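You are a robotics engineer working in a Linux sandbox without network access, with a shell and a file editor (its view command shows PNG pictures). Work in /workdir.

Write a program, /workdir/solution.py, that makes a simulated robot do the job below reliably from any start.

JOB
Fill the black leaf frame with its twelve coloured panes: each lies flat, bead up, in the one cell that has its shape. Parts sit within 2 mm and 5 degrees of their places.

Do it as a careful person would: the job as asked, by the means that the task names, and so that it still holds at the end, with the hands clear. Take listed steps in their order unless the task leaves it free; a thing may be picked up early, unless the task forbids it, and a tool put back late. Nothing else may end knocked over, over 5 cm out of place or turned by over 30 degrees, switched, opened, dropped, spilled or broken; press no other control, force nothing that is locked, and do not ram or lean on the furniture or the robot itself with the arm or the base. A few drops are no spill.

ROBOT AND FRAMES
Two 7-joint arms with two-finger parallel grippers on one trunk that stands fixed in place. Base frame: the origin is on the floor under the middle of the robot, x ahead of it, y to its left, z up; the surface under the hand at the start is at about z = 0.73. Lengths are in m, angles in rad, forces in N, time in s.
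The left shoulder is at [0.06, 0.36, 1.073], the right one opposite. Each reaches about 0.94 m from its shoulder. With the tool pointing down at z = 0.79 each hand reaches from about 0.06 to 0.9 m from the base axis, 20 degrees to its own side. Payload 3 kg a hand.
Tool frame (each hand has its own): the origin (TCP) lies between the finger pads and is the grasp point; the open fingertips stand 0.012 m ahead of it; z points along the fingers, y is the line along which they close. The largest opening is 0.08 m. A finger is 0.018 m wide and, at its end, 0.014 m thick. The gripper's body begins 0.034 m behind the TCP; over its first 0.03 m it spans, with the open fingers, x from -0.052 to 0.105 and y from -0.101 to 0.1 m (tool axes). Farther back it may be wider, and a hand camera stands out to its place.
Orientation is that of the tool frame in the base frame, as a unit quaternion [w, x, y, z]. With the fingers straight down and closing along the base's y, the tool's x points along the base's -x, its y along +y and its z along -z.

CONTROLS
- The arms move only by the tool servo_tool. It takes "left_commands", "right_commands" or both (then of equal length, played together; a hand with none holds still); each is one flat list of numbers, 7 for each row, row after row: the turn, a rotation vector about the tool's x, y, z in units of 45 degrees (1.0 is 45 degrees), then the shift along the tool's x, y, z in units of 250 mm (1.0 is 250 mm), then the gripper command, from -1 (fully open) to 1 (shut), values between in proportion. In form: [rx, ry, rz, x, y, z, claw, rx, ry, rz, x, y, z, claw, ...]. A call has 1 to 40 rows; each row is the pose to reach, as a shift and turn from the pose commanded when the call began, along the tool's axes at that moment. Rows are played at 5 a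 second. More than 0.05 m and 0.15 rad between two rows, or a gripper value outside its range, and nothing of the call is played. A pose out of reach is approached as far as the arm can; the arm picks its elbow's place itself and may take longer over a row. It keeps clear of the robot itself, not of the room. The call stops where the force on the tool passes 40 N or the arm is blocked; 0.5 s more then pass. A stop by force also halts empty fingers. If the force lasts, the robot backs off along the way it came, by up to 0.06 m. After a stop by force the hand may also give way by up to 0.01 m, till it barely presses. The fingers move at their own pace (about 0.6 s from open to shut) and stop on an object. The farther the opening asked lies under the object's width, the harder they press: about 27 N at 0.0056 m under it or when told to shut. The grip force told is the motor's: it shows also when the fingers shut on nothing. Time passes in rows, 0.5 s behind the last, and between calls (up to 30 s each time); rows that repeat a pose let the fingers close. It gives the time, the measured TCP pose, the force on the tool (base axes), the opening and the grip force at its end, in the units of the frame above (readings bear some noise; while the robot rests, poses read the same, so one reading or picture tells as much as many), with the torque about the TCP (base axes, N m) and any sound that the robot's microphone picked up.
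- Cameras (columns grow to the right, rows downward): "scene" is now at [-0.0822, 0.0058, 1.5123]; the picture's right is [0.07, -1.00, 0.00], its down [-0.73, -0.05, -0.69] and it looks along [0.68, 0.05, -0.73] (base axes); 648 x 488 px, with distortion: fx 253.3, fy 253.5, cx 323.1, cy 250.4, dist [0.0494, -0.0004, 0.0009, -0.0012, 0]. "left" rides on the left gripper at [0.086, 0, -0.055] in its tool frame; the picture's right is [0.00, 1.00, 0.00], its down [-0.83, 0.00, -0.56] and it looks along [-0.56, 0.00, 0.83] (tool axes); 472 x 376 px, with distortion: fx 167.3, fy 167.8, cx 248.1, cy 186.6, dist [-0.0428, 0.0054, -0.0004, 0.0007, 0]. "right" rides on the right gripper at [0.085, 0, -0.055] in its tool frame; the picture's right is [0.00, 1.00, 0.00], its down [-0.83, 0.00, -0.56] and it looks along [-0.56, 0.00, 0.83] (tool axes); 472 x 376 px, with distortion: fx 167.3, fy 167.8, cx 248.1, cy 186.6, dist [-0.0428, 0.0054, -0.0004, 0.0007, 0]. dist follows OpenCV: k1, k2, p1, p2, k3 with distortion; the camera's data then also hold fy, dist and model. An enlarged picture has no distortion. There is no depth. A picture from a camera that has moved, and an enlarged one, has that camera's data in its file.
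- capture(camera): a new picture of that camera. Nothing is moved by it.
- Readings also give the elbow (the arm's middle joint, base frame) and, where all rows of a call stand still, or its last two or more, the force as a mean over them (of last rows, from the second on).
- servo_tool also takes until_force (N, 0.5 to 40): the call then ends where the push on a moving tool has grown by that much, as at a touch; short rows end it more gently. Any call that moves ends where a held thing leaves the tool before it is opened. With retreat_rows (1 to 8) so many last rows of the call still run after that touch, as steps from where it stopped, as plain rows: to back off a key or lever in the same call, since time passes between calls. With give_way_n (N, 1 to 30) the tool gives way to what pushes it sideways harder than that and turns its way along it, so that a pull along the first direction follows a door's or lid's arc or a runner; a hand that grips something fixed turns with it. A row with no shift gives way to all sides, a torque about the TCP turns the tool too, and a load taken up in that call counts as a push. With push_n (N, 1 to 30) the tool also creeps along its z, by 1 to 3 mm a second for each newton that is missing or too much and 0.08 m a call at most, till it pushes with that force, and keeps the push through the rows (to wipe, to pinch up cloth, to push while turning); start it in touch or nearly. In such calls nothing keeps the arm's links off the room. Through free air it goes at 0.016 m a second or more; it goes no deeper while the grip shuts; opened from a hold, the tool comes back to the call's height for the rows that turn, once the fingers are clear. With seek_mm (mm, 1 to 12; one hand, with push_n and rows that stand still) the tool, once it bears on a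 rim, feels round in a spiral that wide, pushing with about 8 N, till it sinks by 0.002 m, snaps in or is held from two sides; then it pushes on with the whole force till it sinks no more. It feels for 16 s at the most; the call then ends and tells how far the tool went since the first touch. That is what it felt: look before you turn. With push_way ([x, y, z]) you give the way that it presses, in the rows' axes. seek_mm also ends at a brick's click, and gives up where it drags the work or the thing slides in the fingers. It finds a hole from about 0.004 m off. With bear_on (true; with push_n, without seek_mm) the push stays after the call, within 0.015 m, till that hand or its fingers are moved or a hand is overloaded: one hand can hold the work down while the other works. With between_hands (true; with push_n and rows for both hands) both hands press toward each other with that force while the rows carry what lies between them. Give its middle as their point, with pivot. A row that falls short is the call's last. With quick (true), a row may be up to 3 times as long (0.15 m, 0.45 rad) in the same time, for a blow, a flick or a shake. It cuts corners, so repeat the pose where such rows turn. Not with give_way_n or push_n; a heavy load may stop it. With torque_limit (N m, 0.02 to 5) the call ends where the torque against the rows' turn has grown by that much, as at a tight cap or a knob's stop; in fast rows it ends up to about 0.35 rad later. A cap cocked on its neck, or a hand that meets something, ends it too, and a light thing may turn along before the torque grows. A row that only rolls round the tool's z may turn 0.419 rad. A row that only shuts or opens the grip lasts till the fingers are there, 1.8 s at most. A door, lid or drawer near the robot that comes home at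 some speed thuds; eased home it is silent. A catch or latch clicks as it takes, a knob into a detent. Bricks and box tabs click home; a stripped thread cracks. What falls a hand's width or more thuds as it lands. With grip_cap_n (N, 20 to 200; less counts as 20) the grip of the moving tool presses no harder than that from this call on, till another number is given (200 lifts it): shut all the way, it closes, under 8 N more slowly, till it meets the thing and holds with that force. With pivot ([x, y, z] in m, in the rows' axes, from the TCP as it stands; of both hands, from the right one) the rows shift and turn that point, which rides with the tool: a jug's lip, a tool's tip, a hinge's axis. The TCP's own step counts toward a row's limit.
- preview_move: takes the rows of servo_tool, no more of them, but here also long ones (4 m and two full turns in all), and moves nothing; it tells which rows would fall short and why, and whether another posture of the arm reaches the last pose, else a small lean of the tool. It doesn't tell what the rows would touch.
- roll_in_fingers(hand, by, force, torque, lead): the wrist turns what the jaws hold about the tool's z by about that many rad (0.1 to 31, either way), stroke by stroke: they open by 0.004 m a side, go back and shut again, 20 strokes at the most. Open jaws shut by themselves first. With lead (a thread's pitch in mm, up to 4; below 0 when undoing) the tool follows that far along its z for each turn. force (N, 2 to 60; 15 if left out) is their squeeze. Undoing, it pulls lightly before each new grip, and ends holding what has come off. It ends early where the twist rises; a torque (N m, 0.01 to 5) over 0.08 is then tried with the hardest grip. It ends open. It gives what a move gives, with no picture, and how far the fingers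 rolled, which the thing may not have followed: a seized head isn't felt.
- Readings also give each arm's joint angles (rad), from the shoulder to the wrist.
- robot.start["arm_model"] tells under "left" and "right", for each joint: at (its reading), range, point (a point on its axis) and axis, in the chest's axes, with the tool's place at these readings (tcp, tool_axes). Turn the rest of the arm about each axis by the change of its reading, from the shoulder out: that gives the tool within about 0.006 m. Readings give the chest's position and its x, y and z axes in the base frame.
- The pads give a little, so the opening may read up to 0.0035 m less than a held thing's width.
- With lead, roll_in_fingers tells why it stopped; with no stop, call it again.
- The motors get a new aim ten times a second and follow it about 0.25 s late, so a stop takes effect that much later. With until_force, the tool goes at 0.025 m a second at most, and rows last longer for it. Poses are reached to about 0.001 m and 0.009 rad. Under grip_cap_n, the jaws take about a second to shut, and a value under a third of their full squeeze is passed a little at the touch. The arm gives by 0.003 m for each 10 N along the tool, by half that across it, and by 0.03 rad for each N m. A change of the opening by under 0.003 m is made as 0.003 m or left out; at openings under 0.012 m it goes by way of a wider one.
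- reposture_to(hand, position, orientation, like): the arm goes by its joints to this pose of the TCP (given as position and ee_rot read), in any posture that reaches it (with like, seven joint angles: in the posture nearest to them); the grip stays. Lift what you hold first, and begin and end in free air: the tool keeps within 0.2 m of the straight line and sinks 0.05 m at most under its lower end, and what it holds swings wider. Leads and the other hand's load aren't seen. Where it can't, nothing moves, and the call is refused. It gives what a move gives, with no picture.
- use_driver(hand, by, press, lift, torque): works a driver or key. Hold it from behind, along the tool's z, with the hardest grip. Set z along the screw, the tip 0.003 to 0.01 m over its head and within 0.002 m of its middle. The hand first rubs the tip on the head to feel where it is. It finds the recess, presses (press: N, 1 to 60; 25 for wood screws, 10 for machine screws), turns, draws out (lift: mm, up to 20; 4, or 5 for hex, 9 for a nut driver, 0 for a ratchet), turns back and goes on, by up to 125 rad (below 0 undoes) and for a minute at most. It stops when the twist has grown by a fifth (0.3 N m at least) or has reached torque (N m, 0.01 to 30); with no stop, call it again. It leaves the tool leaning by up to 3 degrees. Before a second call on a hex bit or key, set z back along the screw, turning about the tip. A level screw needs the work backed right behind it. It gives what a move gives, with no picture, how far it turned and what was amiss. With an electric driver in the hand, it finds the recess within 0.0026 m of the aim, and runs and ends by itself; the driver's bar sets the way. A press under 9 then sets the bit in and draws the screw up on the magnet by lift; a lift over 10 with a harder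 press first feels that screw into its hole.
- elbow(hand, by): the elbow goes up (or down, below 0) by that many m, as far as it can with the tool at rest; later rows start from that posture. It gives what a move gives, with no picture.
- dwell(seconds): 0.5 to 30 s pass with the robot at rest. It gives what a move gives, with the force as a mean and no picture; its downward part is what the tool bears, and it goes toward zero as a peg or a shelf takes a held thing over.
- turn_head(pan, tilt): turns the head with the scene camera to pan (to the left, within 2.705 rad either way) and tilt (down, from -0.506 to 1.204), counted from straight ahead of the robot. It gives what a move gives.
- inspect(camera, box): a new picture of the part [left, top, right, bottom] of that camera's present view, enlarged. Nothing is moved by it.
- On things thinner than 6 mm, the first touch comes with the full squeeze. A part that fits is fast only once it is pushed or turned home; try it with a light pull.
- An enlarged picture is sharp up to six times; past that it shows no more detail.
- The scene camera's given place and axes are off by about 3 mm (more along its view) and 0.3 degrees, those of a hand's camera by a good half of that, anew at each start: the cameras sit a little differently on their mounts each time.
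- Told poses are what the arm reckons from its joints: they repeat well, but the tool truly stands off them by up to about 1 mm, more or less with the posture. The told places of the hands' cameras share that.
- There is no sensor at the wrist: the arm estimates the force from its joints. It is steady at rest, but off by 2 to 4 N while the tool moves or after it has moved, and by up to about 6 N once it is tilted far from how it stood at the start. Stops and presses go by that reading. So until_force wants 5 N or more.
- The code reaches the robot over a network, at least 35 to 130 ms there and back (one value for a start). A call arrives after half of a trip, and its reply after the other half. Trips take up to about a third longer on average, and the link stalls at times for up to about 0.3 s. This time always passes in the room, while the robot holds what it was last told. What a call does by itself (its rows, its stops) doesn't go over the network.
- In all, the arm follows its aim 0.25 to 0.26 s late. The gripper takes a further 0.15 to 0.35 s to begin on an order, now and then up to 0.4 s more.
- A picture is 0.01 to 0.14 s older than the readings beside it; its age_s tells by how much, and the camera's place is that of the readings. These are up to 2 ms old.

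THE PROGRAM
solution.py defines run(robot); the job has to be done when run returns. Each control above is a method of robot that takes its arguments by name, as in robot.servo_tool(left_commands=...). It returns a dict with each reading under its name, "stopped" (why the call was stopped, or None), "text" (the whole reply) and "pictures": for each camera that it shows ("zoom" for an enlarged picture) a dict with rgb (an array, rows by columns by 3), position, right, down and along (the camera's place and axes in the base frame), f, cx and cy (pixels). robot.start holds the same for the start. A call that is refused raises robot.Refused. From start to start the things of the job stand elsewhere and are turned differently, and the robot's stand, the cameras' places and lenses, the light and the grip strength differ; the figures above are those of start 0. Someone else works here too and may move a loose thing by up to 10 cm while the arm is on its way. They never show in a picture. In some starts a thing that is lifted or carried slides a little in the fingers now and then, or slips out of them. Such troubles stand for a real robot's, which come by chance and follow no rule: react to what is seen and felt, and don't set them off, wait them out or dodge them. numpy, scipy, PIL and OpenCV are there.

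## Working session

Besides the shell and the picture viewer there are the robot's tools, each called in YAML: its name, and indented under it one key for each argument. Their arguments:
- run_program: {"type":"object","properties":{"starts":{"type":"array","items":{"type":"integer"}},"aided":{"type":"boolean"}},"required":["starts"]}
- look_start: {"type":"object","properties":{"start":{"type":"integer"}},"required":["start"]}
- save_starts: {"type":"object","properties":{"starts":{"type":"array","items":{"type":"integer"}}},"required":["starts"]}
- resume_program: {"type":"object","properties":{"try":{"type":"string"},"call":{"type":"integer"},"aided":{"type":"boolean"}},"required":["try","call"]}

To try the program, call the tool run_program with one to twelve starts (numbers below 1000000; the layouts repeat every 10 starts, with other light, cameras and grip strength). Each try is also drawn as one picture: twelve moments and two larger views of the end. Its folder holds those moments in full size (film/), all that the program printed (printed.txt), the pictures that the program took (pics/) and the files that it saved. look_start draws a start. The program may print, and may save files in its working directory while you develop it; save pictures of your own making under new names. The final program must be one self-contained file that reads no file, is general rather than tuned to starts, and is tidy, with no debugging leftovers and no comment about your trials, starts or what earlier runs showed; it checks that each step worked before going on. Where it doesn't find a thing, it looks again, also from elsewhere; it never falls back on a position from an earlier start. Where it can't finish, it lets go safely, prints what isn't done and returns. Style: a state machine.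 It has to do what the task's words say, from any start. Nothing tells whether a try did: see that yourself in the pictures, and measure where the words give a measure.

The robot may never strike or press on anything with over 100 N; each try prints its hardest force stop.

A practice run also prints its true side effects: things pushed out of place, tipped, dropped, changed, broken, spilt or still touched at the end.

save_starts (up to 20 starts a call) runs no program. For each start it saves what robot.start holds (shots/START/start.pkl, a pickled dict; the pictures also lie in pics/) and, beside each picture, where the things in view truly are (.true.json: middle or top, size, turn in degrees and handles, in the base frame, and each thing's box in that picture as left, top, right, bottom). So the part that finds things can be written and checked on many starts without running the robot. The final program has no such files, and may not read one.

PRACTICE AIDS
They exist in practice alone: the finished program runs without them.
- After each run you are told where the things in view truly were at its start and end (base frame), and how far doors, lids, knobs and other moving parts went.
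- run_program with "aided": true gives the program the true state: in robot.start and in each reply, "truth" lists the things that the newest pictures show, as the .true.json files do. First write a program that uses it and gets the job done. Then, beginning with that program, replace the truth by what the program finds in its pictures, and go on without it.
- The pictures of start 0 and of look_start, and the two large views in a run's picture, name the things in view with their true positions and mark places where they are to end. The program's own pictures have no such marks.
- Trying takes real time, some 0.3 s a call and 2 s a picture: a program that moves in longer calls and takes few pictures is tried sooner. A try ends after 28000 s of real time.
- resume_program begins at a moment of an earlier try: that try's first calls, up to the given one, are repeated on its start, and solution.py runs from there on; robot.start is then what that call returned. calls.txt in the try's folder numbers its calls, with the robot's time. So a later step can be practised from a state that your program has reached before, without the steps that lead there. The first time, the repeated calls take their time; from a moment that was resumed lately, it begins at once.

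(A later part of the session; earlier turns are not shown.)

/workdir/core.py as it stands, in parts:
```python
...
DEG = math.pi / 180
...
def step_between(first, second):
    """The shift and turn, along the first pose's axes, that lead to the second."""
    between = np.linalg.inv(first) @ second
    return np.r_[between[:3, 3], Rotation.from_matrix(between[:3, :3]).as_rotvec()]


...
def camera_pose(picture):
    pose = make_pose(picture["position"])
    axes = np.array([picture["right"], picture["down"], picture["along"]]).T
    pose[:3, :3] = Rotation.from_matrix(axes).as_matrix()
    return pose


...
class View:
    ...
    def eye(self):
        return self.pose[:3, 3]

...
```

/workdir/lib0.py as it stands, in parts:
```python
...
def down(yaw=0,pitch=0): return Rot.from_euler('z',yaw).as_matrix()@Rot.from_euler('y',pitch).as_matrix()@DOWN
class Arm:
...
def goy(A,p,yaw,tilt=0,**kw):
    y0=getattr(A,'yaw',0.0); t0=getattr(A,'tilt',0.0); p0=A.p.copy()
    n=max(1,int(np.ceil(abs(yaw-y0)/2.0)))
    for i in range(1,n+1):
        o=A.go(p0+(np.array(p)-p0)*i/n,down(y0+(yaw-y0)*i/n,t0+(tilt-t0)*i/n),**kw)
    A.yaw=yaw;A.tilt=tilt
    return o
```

View /workdir/m.png

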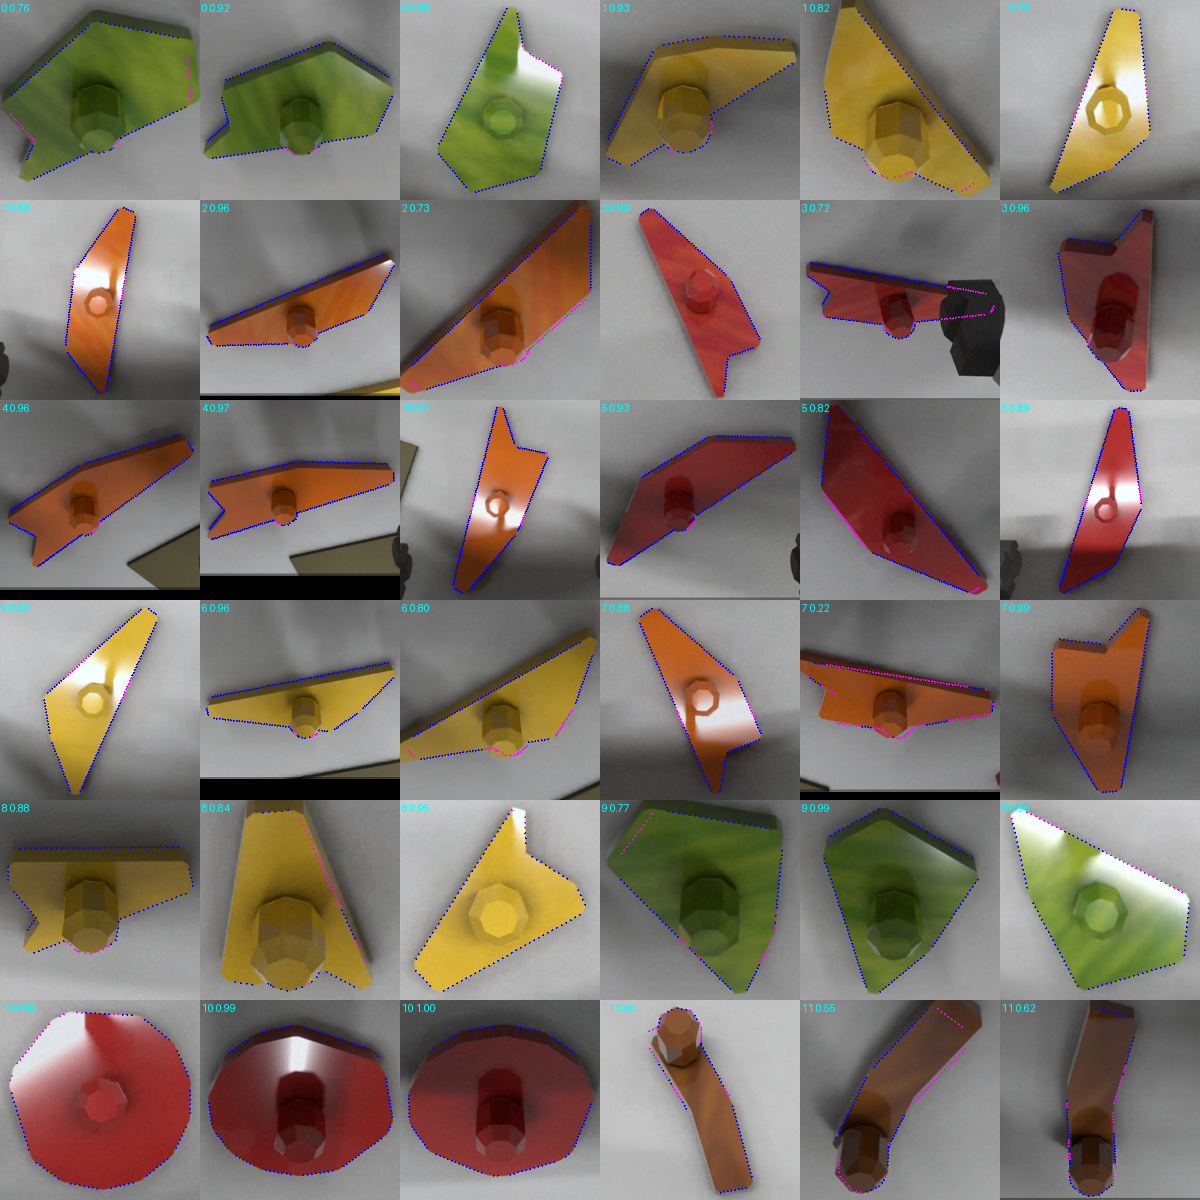

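```bash
cd /workdir && cat t_fine.py; python t_fine.py | cut -c1-170
```

```text
from core import *
import pickle
np.set_printoptions(suppress=True,linewidth=200,precision=2)
LOG=pickle.load(open('runs/006_start0/geo.pkl','rb'))
views=[View(l['pic']) for l in LOG if l['tag']=='scene']
F=find_frame(views,PANES,0.73);print(F.pose[:3,3]*1000,yaw_of(F.pose)/DEG,F.share,F.count)
F=F.pose;F0=None
for l in LOG[2:]:
    v=View(l['pic'])
    if F0 is None:
        f=fit_frame(v,PANES,F,np.array([1,1,.003,.01,.01,1]),0.008);F0=f.pose;print(f.pose[:3,3]*1000,f.share,f.count,np.sqrt(np.diag(f.covariance))*1000)
        cmd=np.eye(4);cmd[:3,3],cmd[:3,:3]=l['cmd'];X=np.linalg.inv(v.told)@cmd;c0=cmd
    f=fit_frame(v,PANES,F0,np.array([1,1,.003,.01,.01,1]),0.002)
    true=F0@np.linalg.inv(f.pose)@v.pose@X; told=v.told@X; cmd=np.eye(4);cmd[:3,3],cmd[:3,:3]=l['cmd']
    d=lambda T:np.r_[(T[:3,3]-c0[:3,3])*1000,Rotation.from_matrix(T[:3,:3]@c0[:3,:3].T).as_rotvec()[2]*1000]
    print('cmd',d(cmd),'told-cmd',d(told)-d(cmd),'true-told',d(true)-d(told),'pos-told',(np.array(l['p'])-told[:3,3])*1000,round(f.share,2))
[673.21   7.94 735.55] -90.20413552671923 0.9234711623562485 2105
[681.88  14.47 737.21] 0.9412569749447437 1068 [0.06 0.03 0.07 0.9  0.9  0.51]
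cmd [0. 0. 0. 0.] told-cmd [-0.  0.  0.  0.] true-told [-0.   -0.    0.    0.01] pos-told [-0.4 -0.3 -0. ] 0.94
cmd [0.2 0.  0.  0. ] told-cmd [-0.19 -0.01  0.02 -0.04] true-told [-0.    0.    0.08  0.06] pos-told [-0.41 -0.29  0.08] 0.93
cmd [0.4 0.  0.  0. ] told-cmd [ 0.58  0.1  -0.02 -0.28] true-told [ 0.01  0.04 -0.01  0.31] pos-told [-0.38 -0.    0.22] 0.93
cmd [0.6 0.  0.  0. ] told-cmd [ 0.38  0.1   0.1  -0.36] true-told [ 0.02 -0.03  0.03  0.29] pos-told [-0.38  0.    0.2 ] 0.93
cmd [0.8 0.  0.  0. ] told-cmd [ 0.18  0.1   0.09 -0.35] true-told [-0.   -0.03 -0.02  0.28] pos-told [-0.38  0.    0.21] 0.93
cmd [1. 0. 0. 0.] told-cmd [-0.02  0.1   0.09 -0.35] true-told [-0.   -0.03 -0.01  0.29] pos-told [-0.38  0.    0.21] 0.94
cmd [0.8 0.  0.  0. ] told-cmd [ 0.18  0.1   0.09 -0.35] true-told [ 0.   -0.02 -0.01  0.28] pos-told [-0.38  0.    0.21] 0.93
cmd [0.6 0.  0.  0. ] told-cmd [ 0.38  0.1   0.09 -0.35] true-told [ 0.01 -0.02 -0.    0.29] pos-told [-0.38  0.    0.21] 0.93
cmd [0.4 0.  0.  0. ] told-cmd [ 0.58  0.1   0.09 -0.35] true-told [ 0.   -0.02 -0.01  0.32] pos-told [-0.38  0.    0.21] 0.93
cmd [0.2 0.  0.  0. ] told-cmd [ 0.78  0.1   0.09 -0.35] true-told [-0.   -0.03 -0.    0.28] pos-told [-0.38  0.    0.21] 0.93
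cmd [0. 0. 0. 0.] told-cmd [ 0.1   0.    0.2  -0.01] true-told [-0.1  -0.02 -0.01 -0.02] pos-told [-0.5 -0.1  0. ] 0.94
cmd [0. 0. 0. 2.] told-cmd [ 0.1   0.01 -0.01 -1.99] true-told [-0.11  0.02  0.04 -0.03] pos-told [-0.5  -0.11  0.01] 0.94
cmd [0. 0. 0. 4.] told-cmd [ 0.1   0.01  0.09 -3.99] true-told [-0.12  0.01 -0.03 -0.08] pos-told [-0.5  -0.11  0.01] 0.94
cmd [0. 0. 0. 6.] told-cmd [ 0.1   0.01  0.09 -5.99] true-told [-0.13  0.   -0.04 -0.1 ] pos-told [-0.5  -0.11  0.01] 0.94
cmd [0. 0. 0. 4.] told-cmd [ 0.1   0.01  0.09 -3.96] true-told [-0.13 -0.   -0.04 -0.1 ] pos-told [-0.5  -0.11  0.01] 0.94
cmd [0. 0. 0. 2.] told-cmd [ 0.1  0.   0.1 -2. ] true-told [-0.11  0.01 -0.02 -0.03] pos-told [-0.5 -0.1  0. ] 0.94
cmd [0. 0. 0. 0.] told-cmd [0.1  0.   0.1  0.03] true-told [-0.1   0.02 -0.02 -0.07] pos-told [-0.5 -0.1  0. ] 0.94
cmd [0. 0. 0. 0.] told-cmd [ 0.2   0.   -0.1   0.04] true-told [-0.15 -0.02  0.06 -0.05] pos-told [-0.9 -0.3  0.1] 0.94
cmd [0.2 0.  0.  2. ] told-cmd [ 0.   -0.1   0.3  -1.96] true-told [-0.12  0.06 -0.09 -0.04] pos-told [-0.7 -0.1  0.2] 0.94
cmd [0.4 0.  0.  4. ] told-cmd [ 0.19 -0.31 -0.2  -4.1 ] true-told [0.02 0.15 0.14 0.06] pos-told [-0.49 -0.19  0.4 ] 0.93
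cmd [0.6 0.  0.  6. ] told-cmd [ 0.09 -0.31 -0.39 -6.11] true-told [-0.02  0.09  0.16  0.1 ] pos-told [-0.59  0.11  0.09] 0.94
cmd [0.8 0.  0.  8. ] told-cmd [ 0.6  -0.39 -0.82 -8.03] true-told [-0.09 -0.02  0.25 -0.09] pos-told [-0.5  -0.01  0.32] 0.93
cmd [0. 0. 0. 0.] told-cmd [ 0.29 -0.3  -0.31 -0.19] true-told [-0.01 -0.11  0.19  0.17] pos-told [-0.59 -0.3   0.31] 0.94
cmd [ 0.  0. -2.  0.] told-cmd [ 0.37 -0.51 -0.21 -0.27] true-told [-0.12  0.1   0.1   0.16] pos-told [-0.77 -0.09  0.31] 0.93
cmd [ 0.  0. -4.  0.] told-cmd [ 0.3  -0.1  -0.2  -0.12] true-told [-0.03 -0.32  0.15  0.11] pos-told [-0.4 -0.4  0.2] 0.92
cmd [ 0.  0. -6.  0.] told-cmd [ 0.11 -0.31 -0.18 -0.2 ] true-told [ 0.17 -0.12  0.21  0.2 ] pos-told [-0.31 -0.19  0.28] 0.91
cmd [ 0.  0. -6.  0.] told-cmd [ 0.09 -0.51 -0.1  -0.29] true-told [ 0.19 -0.07  0.21  0.19] pos-told [-0.29 -0.19 -0.  ] 0.91
cmd [ 0.   0.2 -6.   2. ] told-cmd [ 0.32 -0.02 -0.46 -2.18] true-told [ 0.06 -0.08  0.79  0.04] pos-told [-0.12  0.02  0.56] 0.91
cmd [ 0.   0.4 -6.   4. ] told-cmd [ 0.32 -0.41 -0.57 -4.11] true-told [ 0.2  -0.06  0.17  0.15] pos-told [-0.32 -0.19  0.27] 0.91
cmd [ 0.   0.6 -6.   6. ] told-cmd [ 0.64 -0.43 -0.34 -5.9 ] true-told [-0.24 -0.04  0.27 -0.05] pos-told [-0.84 -0.27  0.14] 0.92
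```

```bash
cd /workdir && sed -n '3,60p' runs/006_start0/printed.txt | sed 's/left t//; s/None//; s/0.0801 \[\]//; s/  */ /g' | cut -c1-130
```

```text
 12.4 go [0.745 0.03 0.8 ] err [-0.2 -0.4 0.4] rot [0.0028 0.0005 0.0035] [0.3, 1.8, 0.0] 
 13.3 go [0.745 0.03 0.78 ] err [-0.4 -0.3 0. ] rot [0.0028 0.0005 0.0035] [0.1, 0.4, 0.3] 
 14.3 go [0.7452 0.03 0.78 ] err [-0.6 -0.3 0.1] rot [0.0028 0.0005 0.0035] [-0.1, 0.5, 0.6] 
 15.3 go [0.7454 0.03 0.78 ] err [0.2 0.1 0.2] rot [0.0028 0.0005 0.0035] [0.3, 0.3, -0.2] 
 16.3 go [0.7456 0.03 0.78 ] err [0. 0.1 0.3] rot [0.0028 0.0005 0.0035] [0.2, 0.1, -0.1] 
 17.3 go [0.7458 0.03 0.78 ] err [-0.2 0.1 0.3] rot [0.0028 0.0005 0.0035] [0.3, 0.3, -0.1] 
 18.3 go [0.746 0.03 0.78 ] err [-0.4 0.1 0.3] rot [0.0028 0.0005 0.0035] [0.3, 0.0, -0.2] 
 19.3 go [0.7458 0.03 0.78 ] err [-0.2 0.1 0.3] rot [0.0028 0.0005 0.0035] [0.2, 0.1, -0.1] 
 20.3 go [0.7456 0.03 0.78 ] err [0. 0.1 0.3] rot [0.0028 0.0005 0.0035] [0.3, 0.1, -0.1] 
 21.3 go [0.7454 0.03 0.78 ] err [0.2 0.1 0.3] rot [0.0028 0.0005 0.0035] [0.1, 0.1, 0.0] 
 22.3 go [0.7452 0.03 0.78 ] err [0.4 0.1 0.3] rot [0.0028 0.0005 0.0035] [0.2, -0.1, 0.0] 
 23.2 go [0.745 0.03 0.78 ] err [-0.4 -0.1 0.2] rot [0.0028 0.0005 0.0035] [0.1, 0.1, 0.2] 
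 24.2 go [0.745 0.03 0.78 ] err [-0.4 -0.1 0. ] rot [0.0028 0.0005 0.0015] [0.1, 0.0, 0.1] 
 25.2 go [0.745 0.03 0.78 ] err [-0.4 -0.1 0.1] rot [ 0.0028 0.0005 -0.0005] [0.0, 0.0, 0.1] 
 26.4 go [0.745 0.03 0.78 ] err [-0.4 -0.1 0.1] rot [ 0.0028 0.0005 -0.0025] [-0.4, 0.0, 0.3] 
 27.4 go [0.745 0.03 0.78 ] err [-0.4 -0.1 0.1] rot [ 0.0028 0.0005 -0.0005] [0.1, -0.3, 0.2] 
 28.4 go [0.745 0.03 0.78 ] err [-0.4 -0.1 0.1] rot [0.0028 0.0005 0.0015] [-0.2, 0.0, 0.1] 
 29.3 go [0.745 0.03 0.78 ] err [-0.4 -0.1 0.1] rot [0.0028 0.0005 0.0035] [0.1, -0.2, 0.1] 
 30.4 go [0.745 0.03 0.783] err [-0.4 0. 0.2] rot [0.0028 0.0005 0.0035] [0.6, -0.2, 0.0] 
 31.3 go [0.745 0.03 0.78 ] err [-0.7 -0.3 0. ] rot [0.0028 0.0005 0.0035] [0.3, 0.5, -1.0] 
 32.3 go [0.7452 0.03 0.783 ] err [-0.6 -0.1 0. ] rot [0.0028 0.0005 0.0015] [-0.7, 0.5, -1.5] 
 33.2 go [0.7452 0.03 0.78 ] err [-0.7 -0.2 0.5] rot [0.0028 0.0005 0.0015] [-0.4, 1.2, -1.0] 
 34.2 go [0.7454 0.03 0.783 ] err [-0.5 -0.2 -0.5] rot [ 0.0028 0.0005 -0.0005] [0.2, 0.9, -1.5] 
 35.1 go [0.7454 0.03 0.78 ] err [-0.3 -0.5 0.2] rot [ 0.0028 0.0005 -0.0005] [0.4, 1.1, -1.6] 
 36.1 go [0.7456 0.03 0.783 ] err [-0.5 -0.3 0.2] rot [ 0.0017 -0.0011 -0.0025] [1.0, 1.3, -1.2] 
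 37.1 go [0.7456 0.03 0.78 ] err [-0.5 -0.2 -0.3] rot [ 0.0028 0.0005 -0.0025] [1.0, 1.8, -1.2] 
 38.1 go [0.7458 0.03 0.783 ] err [-0.8 -0.3 -0.1] rot [ 0.0028 0.0005 -0.0045] [0.5, 1.6, -2.0] 
 39.0 go [0.7458 0.03 0.78 ] err [ 0.1 -0.4 -0.5] rot [ 0.0028 0.0005 -0.0045] [0.5, 0.8, -0.7] 
 40.0 go [0.745 0.03 0.783] err [-0.1 -0.6 0.2] rot [0.0028 0.0005 0.0035] [0.0, 1.1, -1.1] 
 41.0 go [0.745 0.03 0.78 ] err [-0.3 -0.6 0. ] rot [0.0028 0.0005 0.0035] [0.1, 0.9, -0.8] 
 42.0 go [0.745 0.03 0.778] err [-0.4 -0.6 0.1] rot [0.0028 0.0005 0.0035] [0.7, 1.2, -0.2] 
 43.0 go [0.745 0.03 0.776] err [-0.1 -0.5 0. ] rot [0.0028 0.0005 0.0035] [0.5, 1.4, 0.1] 
 44.0 go [0.745 0.03 0.774] err [-0.2 -0.5 0.1] rot [ 0.0017 -0.0011 0.0035] [0.8, 1.1, 0.3] 
 44.9 go [0.745 0.03 0.78 ] err [-0.5 -0.5 -0.1] rot [0.0028 0.0005 0.0034] [0.1, 1.2, -0.7] 
 45.9 go [0.745 0.03 0.774] err [-0.2 -0.7 -0.1] rot [0.0011 0.0017 0.0018] [-0.4, -0.1, -0.7] 
 46.9 go [0.745 0.0302 0.78 ] err [-0.4 0.1 0. ] rot [ 0.0011 0.0017 -0.0013] [-0.5, 0.1, -0.4] 
 47.8 go [0.745 0.0302 0.774 ] err [0.2 0. 0.1] rot [ 0.0017 -0.0011 -0.0002] [-0.2, 0.9, -0.9] 
 48.8 go [0.745 0.0304 0.78 ] err [-0.3 -0.5 0. ] rot [ 0.0011 0.0017 -0.0033] [0.0, 0.3, 0.1] 
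 49.8 go [0.745 0.0304 0.774 ] err [ 0. -0.6 -0.3] rot [ 0.0017 -0.0011 -0.0005] [-0.4, 0.2, 0.2] 
 50.8 go [0.745 0.0306 0.78 ] err [-0.5 -0.4 0. ] rot [ 0.0011 0.0017 -0.0053] [-0.2, 0.1, -0.1] 
 51.7 go [0.745 0.0306 0.774 ] err [-0.2 -0.7 -0.2] rot [ 0.0017 -0.0011 -0.0042] [-0.3, 1.0, 0.4] 
```

```bash
cd /workdir && cat lib0.py > solution.py && cat >> solution.py <<'EOF'
def run(robot):
    L=Arm(robot,'left');rng=np.random.default_rng(0)
    P=np.array([0.745,0.03,0.80]);yaw=-1.2
    goy(L,P,yaw)
    out=[]
    def rows(poses):
        r=[]
        for p,R in poses:
            r+=list(Rot.from_matrix(L.R.T@R).as_rotvec()/(np.pi/4))+list(L.R.T@(p-L.p)/0.25)+[-1]
        o=robot.servo_tool(left_commands=[float(x) for x in r]);L.p,L.R=poses[-1]
        return o
    def note(tag,o):
        z=robot.inspect(camera='left',box=[200,200,260,250])['pictures']['zoom']
        out.append(dict(tag=tag,cmd=(L.p.copy(),L.R.copy()),p=o['left_position'],f=o['left_force'],pic={k:z[k] for k in('position','right','down','along')}))
    for mode in 'ABC':
        for i in range(7):
            p=P+np.r_[rng.uniform(-1,1,2)/1000,0];R=Rot.from_rotvec(rng.uniform(-.008,.008,3)).as_matrix()@down(yaw)
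            up=np.array([0,0,.001])
            if mode=='A':
                R2=Rot.from_rotvec([0,0,.06]).as_matrix()@R
                o=rows([(p+20*up,R2),(p+20*up,R2),(p+12*up,R),(p+6*up,R),(p,R),(p,R)])
            if mode=='B':
                R2=R@Rot.from_rotvec([.05,.05,-.05]).as_matrix();d=R@np.array([.005,.005,0])
                o=rows([(p+20*up+d,R2),(p+20*up+d,R2),(p+12*up,R),(p+6*up,R),(p,R),(p,R)])
            if mode=='C':
                R2=R@Rot.from_rotvec([.05,.05,-.05]).as_matrix();d=R@np.array([.005,.005,0])
                o=rows([(p+20*up+d,R2),(p+20*up+d,R2),(p+12*up,R),(p+12*up,R),(p+12*up,R),(p+9*up,R),(p+6*up,R),(p+3*up,R),(p,R),(p,R)])
            note(mode,o)
            if i%2==0: note(mode+'2',rows([(p-3*up,R),(p-6*up,R),(p-6*up,R)]))
    pickle.dump(out,open('geo.pkl','wb'))
EOF
cat > t_fine2.py <<'EOF'
from core import *
import pickle,sys
np.set_printoptions(suppress=True,linewidth=200,precision=2)
X=None
for l in pickle.load(open(sys.argv[1]+'/geo.pkl','rb')):
    cmd=np.eye(4);cmd[:3,3],cmd[:3,:3]=l['cmd'];cam=camera_pose(l['pic'])
    if X is None: X=np.linalg.inv(cam)@cmd
    T=cam@X
    print(l['tag'].ljust(2),(T[:3,3]-cmd[:3,3])*1000,Rotation.from_matrix(T[:3,:3]@cmd[:3,:3].T).as_rotvec()*1000,(l['p']-cmd[:3,3])*1000,l['f'])
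EOF
```

```text
(no output)
```

run_program:
  starts: [0]
  aided: true

```text
start 0: the program ran to its end; ended at 61 s after 67 calls; force stops 0; side effects: none; picture: runs/007_start0/film.png
truly, at the start (base frame, m): leaf pane middle [0.533, -0.236, 0.739], turned -11.0 degrees; leaf pane middle [0.715, 0.188, 0.739], turned -173.0 degrees; leaf pane middle [0.701, -0.254, 0.739], turned 141.0 degrees; leaf pane middle [0.872, 0.282, 0.739], turned 135.0 degrees; leaf pane middle [0.841, -0.162, 0.739], turned -102.0 degrees; leaf pane middle [0.682, 0.254, 0.739], turned 85.0 degrees; leaf pane middle [0.695, -0.175, 0.739], turned 38.0 degrees; leaf pane middle [0.845, 0.191, 0.739], turned 32.0 degrees; leaf pane middle [0.528, 0.147, 0.739], turned 112.0 degrees; leaf pane middle [0.484, -0.074, 0.739], turned -82.0 degrees; leaf pane middle [0.599, 0.175, 0.739], turned 68.0 degrees; leaf pane middle [0.795, -0.256, 0.74], turned 71.0 degrees; leaf frame middle [0.71, 0.009, 0.736], turned -90.0 degrees; large silicone mat middle [0.71, 0.01, 0.731], turned -90.0 degrees; letter s block middle [0.675, 0.385, 0.742], turned -65.0 degrees; letter n block middle [0.61, 0.445, 0.742], turned -165.0 degrees
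truly, at the end (base frame, m): leaf pane middle [0.533, -0.236, 0.739], turned -11.0 degrees; leaf pane middle [0.715, 0.188, 0.739], turned -173.0 degrees; leaf pane middle [0.701, -0.254, 0.739], turned 141.0 degrees; leaf pane middle [0.872, 0.282, 0.739], turned 135.0 degrees; leaf pane middle [0.841, -0.162, 0.739], turned -102.0 degrees; leaf pane middle [0.682, 0.254, 0.739], turned 85.0 degrees; leaf pane middle [0.695, -0.175, 0.739], turned 38.0 degrees; leaf pane middle [0.845, 0.191, 0.739], turned 32.0 degrees; leaf pane middle [0.528, 0.147, 0.739], turned 112.0 degrees; leaf pane middle [0.484, -0.074, 0.739], turned -82.0 degrees; leaf pane middle [0.599, 0.175, 0.739], turned 68.0 degrees; leaf pane middle [0.795, -0.256, 0.74], turned 71.0 degrees; leaf frame middle [0.71, 0.009, 0.736], turned -90.0 degrees; large silicone mat middle [0.71, 0.01, 0.731], turned -90.0 degrees; letter s block middle [0.675, 0.385, 0.742], turned -65.0 degrees; letter a block middle [0.75, 0.43, 0.742], turned 80.0 degrees
left t 3.3 go [0.745 0.03  0.8  ] err [-0.2 -0.4 -0.5] rot [ 0.0028  0.0005 -0.001 ] None [0.4, 1.2, 0.0] 0.0801 []
```

```bash
cd /workdir && python t_fine2.py runs/007_start0
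```

```text
A  [-0. -0. -0.] [ 0.  0. -0.] [-0.67 -0.24 -0.1 ] [0.4, 0.9, 0.0]
A2 [ 0.32 -0.01  0.42] [-0.07 -0.54 -0.17] [-0.27 -0.24  0.2 ] [0.0, 0.4, -0.2]
A  [ 0.25 -0.03 -0.23] [-3.73 -3.6  -3.65] [-0.53 -0.31 -0.5 ] [-0.8, 0.7, 0.6]
A  [ 0.28 -0.37 -0.03] [ 0.52 -4.96 -6.5 ] [-0.13 -0.11  0.  ] [-0.4, 1.4, 0.4]
A2 [ 0.48 -0.08 -0.12] [ 0.42 -5.03 -6.54] [-0.03 -0.11 -0.5 ] [-0.4, 0.7, 0.4]
A  [ 0.18  0.26 -0.04] [ 1.45 -4.95 -2.23] [-0.65  0.27 -0.3 ] [0.2, 1.3, -0.3]
A  [ 0.26  0.28 -0.63] [-1.56 -1.78 -5.76] [-0.36 -0.05 -0.8 ] [0.7, 1.5, 0.7]
A2 [0.27 0.25 0.01] [-1.8  -2.42 -6.15] [-0.36  0.25 -0.2 ] [0.0, 1.2, -0.5]
A  [ 0.03 -0.16 -0.17] [ 1.12 -4.39 -6.78] [-0.27 -0.19 -0.3 ] [-0.4, 0.7, -0.5]
A  [ 0.39 -0.11  0.19] [-0.27 -1.09  0.11] [-0.38 -0.08  0.  ] [-0.2, 1.2, 0.5]
A2 [ 0.32 -0.11  0.09] [-0.21 -1.42  0.2 ] [ 0.02 -0.08  0.2 ] [0.8, 0.4, 0.9]
B  [ 0.37 -0.15 -0.  ] [-0.03 -0.69 -4.37] [-0.22 -0.27 -0.4 ] [0.0, 1.0, 0.3]
B2 [ 0.39 -0.01  0.05] [ 0.53 -0.39 -3.93] [-0.32 -0.27  0.1 ] [0.0, 1.3, 0.2]
B  [ 0.48  0.4  -0.16] [ 1.   -2.67 -7.41] [-0.04 -0.04 -0.2 ] [-0.4, 0.1, -0.8]
B  [ 0.24 -0.12 -0.25] [-4.21 -2.84 -5.98] [-0.58 -0.35 -0.2 ] [0.2, 0.9, -1.3]
B2 [ 0.15 -0.31  0.25] [-4.21 -2.72 -5.8 ] [-0.48 -0.45  0.  ] [0.8, 1.4, -0.6]
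B  [ 0.49 -0.29 -0.05] [-1.68 -3.08 -8.17] [-0.37 -0.38  0.  ] [-0.2, 0.5, -1.1]
B  [0.19 0.12 0.08] [ 1.52 -1.97  0.65] [-0.3  0.1  0.1] [-0.5, 1.3, -1.2]
B2 [0.43 0.24 0.12] [ 1.21 -2.68 -8.11] [-0.1 -0.  -0.1] [1.2, -0.5, 0.0]
B  [ 0.45 -0.01  0.16] [ 1.3  -0.1  -3.56] [-0.21 -0.2  -0.1 ] [0.9, 0.3, 0.3]
B  [0.34 0.33 0.07] [ 1.3  -2.79 -0.58] [-0.04  0.3  -0.2 ] [0.5, 0.9, -1.3]
B2 [0.48 0.53 0.18] [ 1.23 -3.13 -0.33] [-0.14  0.4  -0.1 ] [-0.5, 0.6, -0.5]
C  [ 0.37 -0.1   0.27] [ 1.65  1.18 -2.09] [-0.36 -0.25  0.  ] [0.0, 0.3, -0.3]
C2 [ 0.65 -0.21  0.07] [ 1.53  1.52 -2.19] [-0.16 -0.45 -0.1 ] [0.2, 0.8, 0.4]
C  [0.39 0.05 0.25] [-0.54 -2.36 -2.66] [-0.35  0.26  0.2 ] [0.7, 1.5, 0.1]
C  [0.32 0.66 0.19] [ 0.57 -4.43 -1.35] [-0.32  0.31 -0.1 ] [0.7, 0.7, 0.1]
C2 [0.24 0.45 0.12] [ 0.32 -4.58 -1.26] [-0.42  0.41  0.  ] [0.0, 0.9, -0.7]
C  [ 0.02  0.4  -0.02] [-2.3  -5.73 -3.86] [-0.37  0.28 -0.3 ] [0.2, 0.4, 0.4]
C  [0.4  0.1  0.34] [-1.67  0.28 -2.31] [-0.25  0.06  0.1 ] [0.4, 1.7, -0.4]
C2 [ 0.2   0.2  -0.06] [-1.6   0.08 -2.47] [-0.45  0.06 -0.3 ] [-0.1, 1.3, -0.1]
C  [ 0.35 -0.02  0.03] [ 0.83 -3.31 -0.56] [-0.51 -0.2  -0.2 ] [-0.5, 0.6, 0.5]
C  [0.48 0.43 0.27] [-0.44 -1.55 -0.49] [-0.16  0.44  0.1 ] [0.2, 1.3, 0.4]
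C2 [-0.42  0.33 -0.13] [-0.35 -1.6  -0.54] [-1.06  0.14 -0.2 ] [0.5, 1.0, 0.4]
```

```bash
cd /workdir && cat > t_fine3.py <<'EOF'
from core import *
import pickle,sys
np.set_printoptions(suppress=True,linewidth=200,precision=2)
X=None
for l in pickle.load(open(sys.argv[1]+'/geo.pkl','rb')):
    cmd=np.eye(4);cmd[:3,3],cmd[:3,:3]=l['cmd'];cam=camera_pose(l['pic'])
    if X is None: X=np.linalg.inv(cam)@cmd;T0=cmd
    T=cam@X
    s=step_between(T0,T);c=step_between(T0,cmd)
    print(l['tag'].ljust(2),'base',(T[:3,3]-T0[:3,3])*1000,'tool',s[:3]*1000,'rot/0.5deg tool',s[3:]/DEG*2,'base',T0[:3,:3]@s[3:]/DEG*2,'cmd tool',c[:2]*1000)
EOF
python t_fine3.py runs/007_start0
```

```text
A  base [-0. -0. -0.] tool [ 0. -0.  0.] rot/0.5deg tool [0. 0. 0.] base [ 0.  0. -0.] cmd tool [ 0. -0.]
A2 base [ 0.32 -0.01 -5.58] tool [-0.07  0.26  5.58] rot/0.5deg tool [-0.05 -0.03  0.02] base [-0.01 -0.06 -0.02] cmd tool [ 0.06 -0.03]
A  base [ 0.8   0.64 -0.23] tool [0.3  0.98 0.23] rot/0.5deg tool [0.21 0.98 0.2 ] base [ 0.83  0.56 -0.19] cmd tool [0.42 0.76]
A  base [ 0.64 -0.91 -0.03] tool [-1.08  0.26  0.04] rot/0.5deg tool [-1.06  1.25  0.9 ] base [ 1.56 -0.54 -0.89] cmd tool [-0.63  0.14]
A2 base [ 0.84 -0.61 -6.12] tool [-0.82  0.53  6.13] rot/0.5deg tool [-1.07  1.23  0.91] base [ 1.55 -0.55 -0.89] cmd tool [-0.57  0.11]
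A  base [-0.75  1.45 -0.04] tool [ 1.62 -0.16  0.02] rot/0.5deg tool [-0.44  0.99  0.98] base [ 1.09 -0.05 -0.97] cmd tool [ 1.44 -0.42]
A  base [-0.95 -0.01 -0.63] tool [ 0.34 -0.9   0.62] rot/0.5deg tool [0.53 1.25 1.02] base [ 0.98  0.95 -1.02] cmd tool [ 0.18 -1.24]
A2 base [-0.95 -0.04 -5.99] tool [ 0.37 -0.93  5.99] rot/0.5deg tool [0.48 1.2  1.07] base [ 0.95  0.88 -1.07] cmd tool [ 0.23 -1.27]
A  base [-0.48  1.29 -0.17] tool [1.38 0.03 0.16] rot/0.5deg tool [0.   1.99 1.08] base [ 1.85  0.72 -1.07] cmd tool [1.54 0.06]
A  base [0.49 0.13 0.19] tool [-0.07  0.51 -0.18] rot/0.5deg tool [1.04 0.56 0.51] base [ 0.14  1.17 -0.52] cmd tool [0.18 0.18]
A2 base [ 0.42  0.13 -5.91] tool [0.03 0.41 5.91] rot/0.5deg tool [1.   0.55 0.5 ] base [ 0.15  1.13 -0.51] cmd tool [0.24 0.16]
B  base [-0.28  0.28 -0.  ] tool [ 0.37 -0.16 -0.  ] rot/0.5deg tool [0.93 2.03 1.34] base [ 1.56  1.6  -1.34] cmd tool [ 0.64 -0.45]
B2 base [-0.26  0.43 -5.95] tool [ 0.55 -0.11  5.95] rot/0.5deg tool [0.94 2.1  1.28] base [ 1.62  1.63 -1.28] cmd tool [ 0.7  -0.48]
B  base [ 0.35  0.5  -0.16] tool [0.34 0.51 0.16] rot/0.5deg tool [-0.14  1.15  1.62] base [ 1.13  0.28 -1.62] cmd tool [ 0.14 -0.08]
B  base [ 0.75 -0.2  -0.25] tool [-0.46  0.62  0.26] rot/0.5deg tool [-0.4   0.47  0.65] base [ 0.58 -0.2  -0.64] cmd tool [-0.27  0.44]
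B2 base [ 0.66 -0.4  -5.75] tool [-0.55  0.44  5.76] rot/0.5deg tool [-0.38  0.47  0.63] base [ 0.58 -0.19 -0.62] cmd tool [-0.21  0.41]
B  base [ 0.79 -0.35 -0.05] tool [-0.62  0.6   0.06] rot/0.5deg tool [-0.74  1.14  1.82] base [ 1.34 -0.28 -1.8 ] cmd tool [-0.17  0.26]
B  base [-0.79  0.49  0.08] tool [ 0.74 -0.55 -0.09] rot/0.5deg tool [-0.41  1.51  1.33] base [ 1.56  0.17 -1.32] cmd tool [ 0.69 -0.77]
B2 base [-0.54  0.61 -5.88] tool [ 0.82 -0.31  5.87] rot/0.5deg tool [-0.47  1.44  2.33] base [ 1.53  0.08 -2.32] cmd tool [ 0.75 -0.8 ]
B  base [-0.02 -0.15  0.16] tool [-0.13 -0.07 -0.16] rot/0.5deg tool [0.87 0.59 1.35] base [ 0.24  1.02 -1.35] cmd tool [ 0.04 -0.48]
B  base [0.41 0.19 0.07] tool [ 0.02  0.45 -0.07] rot/0.5deg tool [-0.35  1.79  1.37] base [ 1.81  0.32 -1.36] cmd tool [-0.16  0.01]
B2 base [ 0.55  0.39 -5.82] tool [0.22 0.63 5.82] rot/0.5deg tool [-0.39  1.77  1.34] base [ 1.8   0.28 -1.33] cmd tool [-0.1  -0.01]
C  base [0.36 1.22 0.27] tool [ 1.    0.78 -0.27] rot/0.5deg tool [1.4  1.53 0.81] base [ 0.92  1.85 -0.82] cmd tool [1.23 0.47]
C2 base [ 0.63  1.11 -5.93] tool [0.86 0.97 5.93] rot/0.5deg tool [1.44 1.54 0.82] base [ 0.91  1.89 -0.83] cmd tool [1.29 0.44]
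C  base [-0.04  0.75  0.25] tool [ 0.71  0.24 -0.26] rot/0.5deg tool [0.73 2.09 0.95] base [ 1.69  1.44 -0.95] cmd tool [ 0.81 -0.14]
C  base [0.56 1.12 0.19] tool [ 0.83  0.93 -0.2 ] rot/0.5deg tool [0.49 1.22 0.89] base [ 0.96  0.9  -0.88] cmd tool [0.33 0.39]
C2 base [ 0.48  0.91 -5.88] tool [0.72 0.75 5.88] rot/0.5deg tool [0.49 1.19 0.88] base [ 0.93  0.89 -0.87] cmd tool [0.39 0.36]
C  base [ 0.22  1.29 -0.02] tool [1.12 0.68 0.01] rot/0.5deg tool [-0.94  1.1   0.6 ] base [ 1.37 -0.48 -0.59] cmd tool [0.75 0.51]
C  base [0.98 1.5  0.34] tool [ 1.03  1.46 -0.34] rot/0.5deg tool [ 1.56  0.36 -0.05] base [-0.24  1.59  0.04] cmd tool [1.09 1.05]
C2 base [ 0.78  1.59 -6.06] tool [1.26 1.28 6.05] rot/0.5deg tool [ 1.54  0.36 -0.03] base [-0.23  1.56  0.02] cmd tool [1.14 1.03]
C  base [ 0.99 -0.26  0.03] tool [-0.6   0.82 -0.02] rot/0.5deg tool [0.48 2.12 0.05] base [ 1.8   1.23 -0.04] cmd tool [-0.46  0.51]
C  base [0.17 0.35 0.27] tool [ 0.27  0.29 -0.28] rot/0.5deg tool [0.9  1.79 1.06] base [ 1.35  1.48 -1.06] cmd tool [ 0.05 -0.32]
C2 base [-0.74  0.26 -6.13] tool [ 0.57 -0.62  6.12] rot/0.5deg tool [0.89 1.8  1.07] base [ 1.36  1.48 -1.07] cmd tool [ 0.1  -0.35]
```

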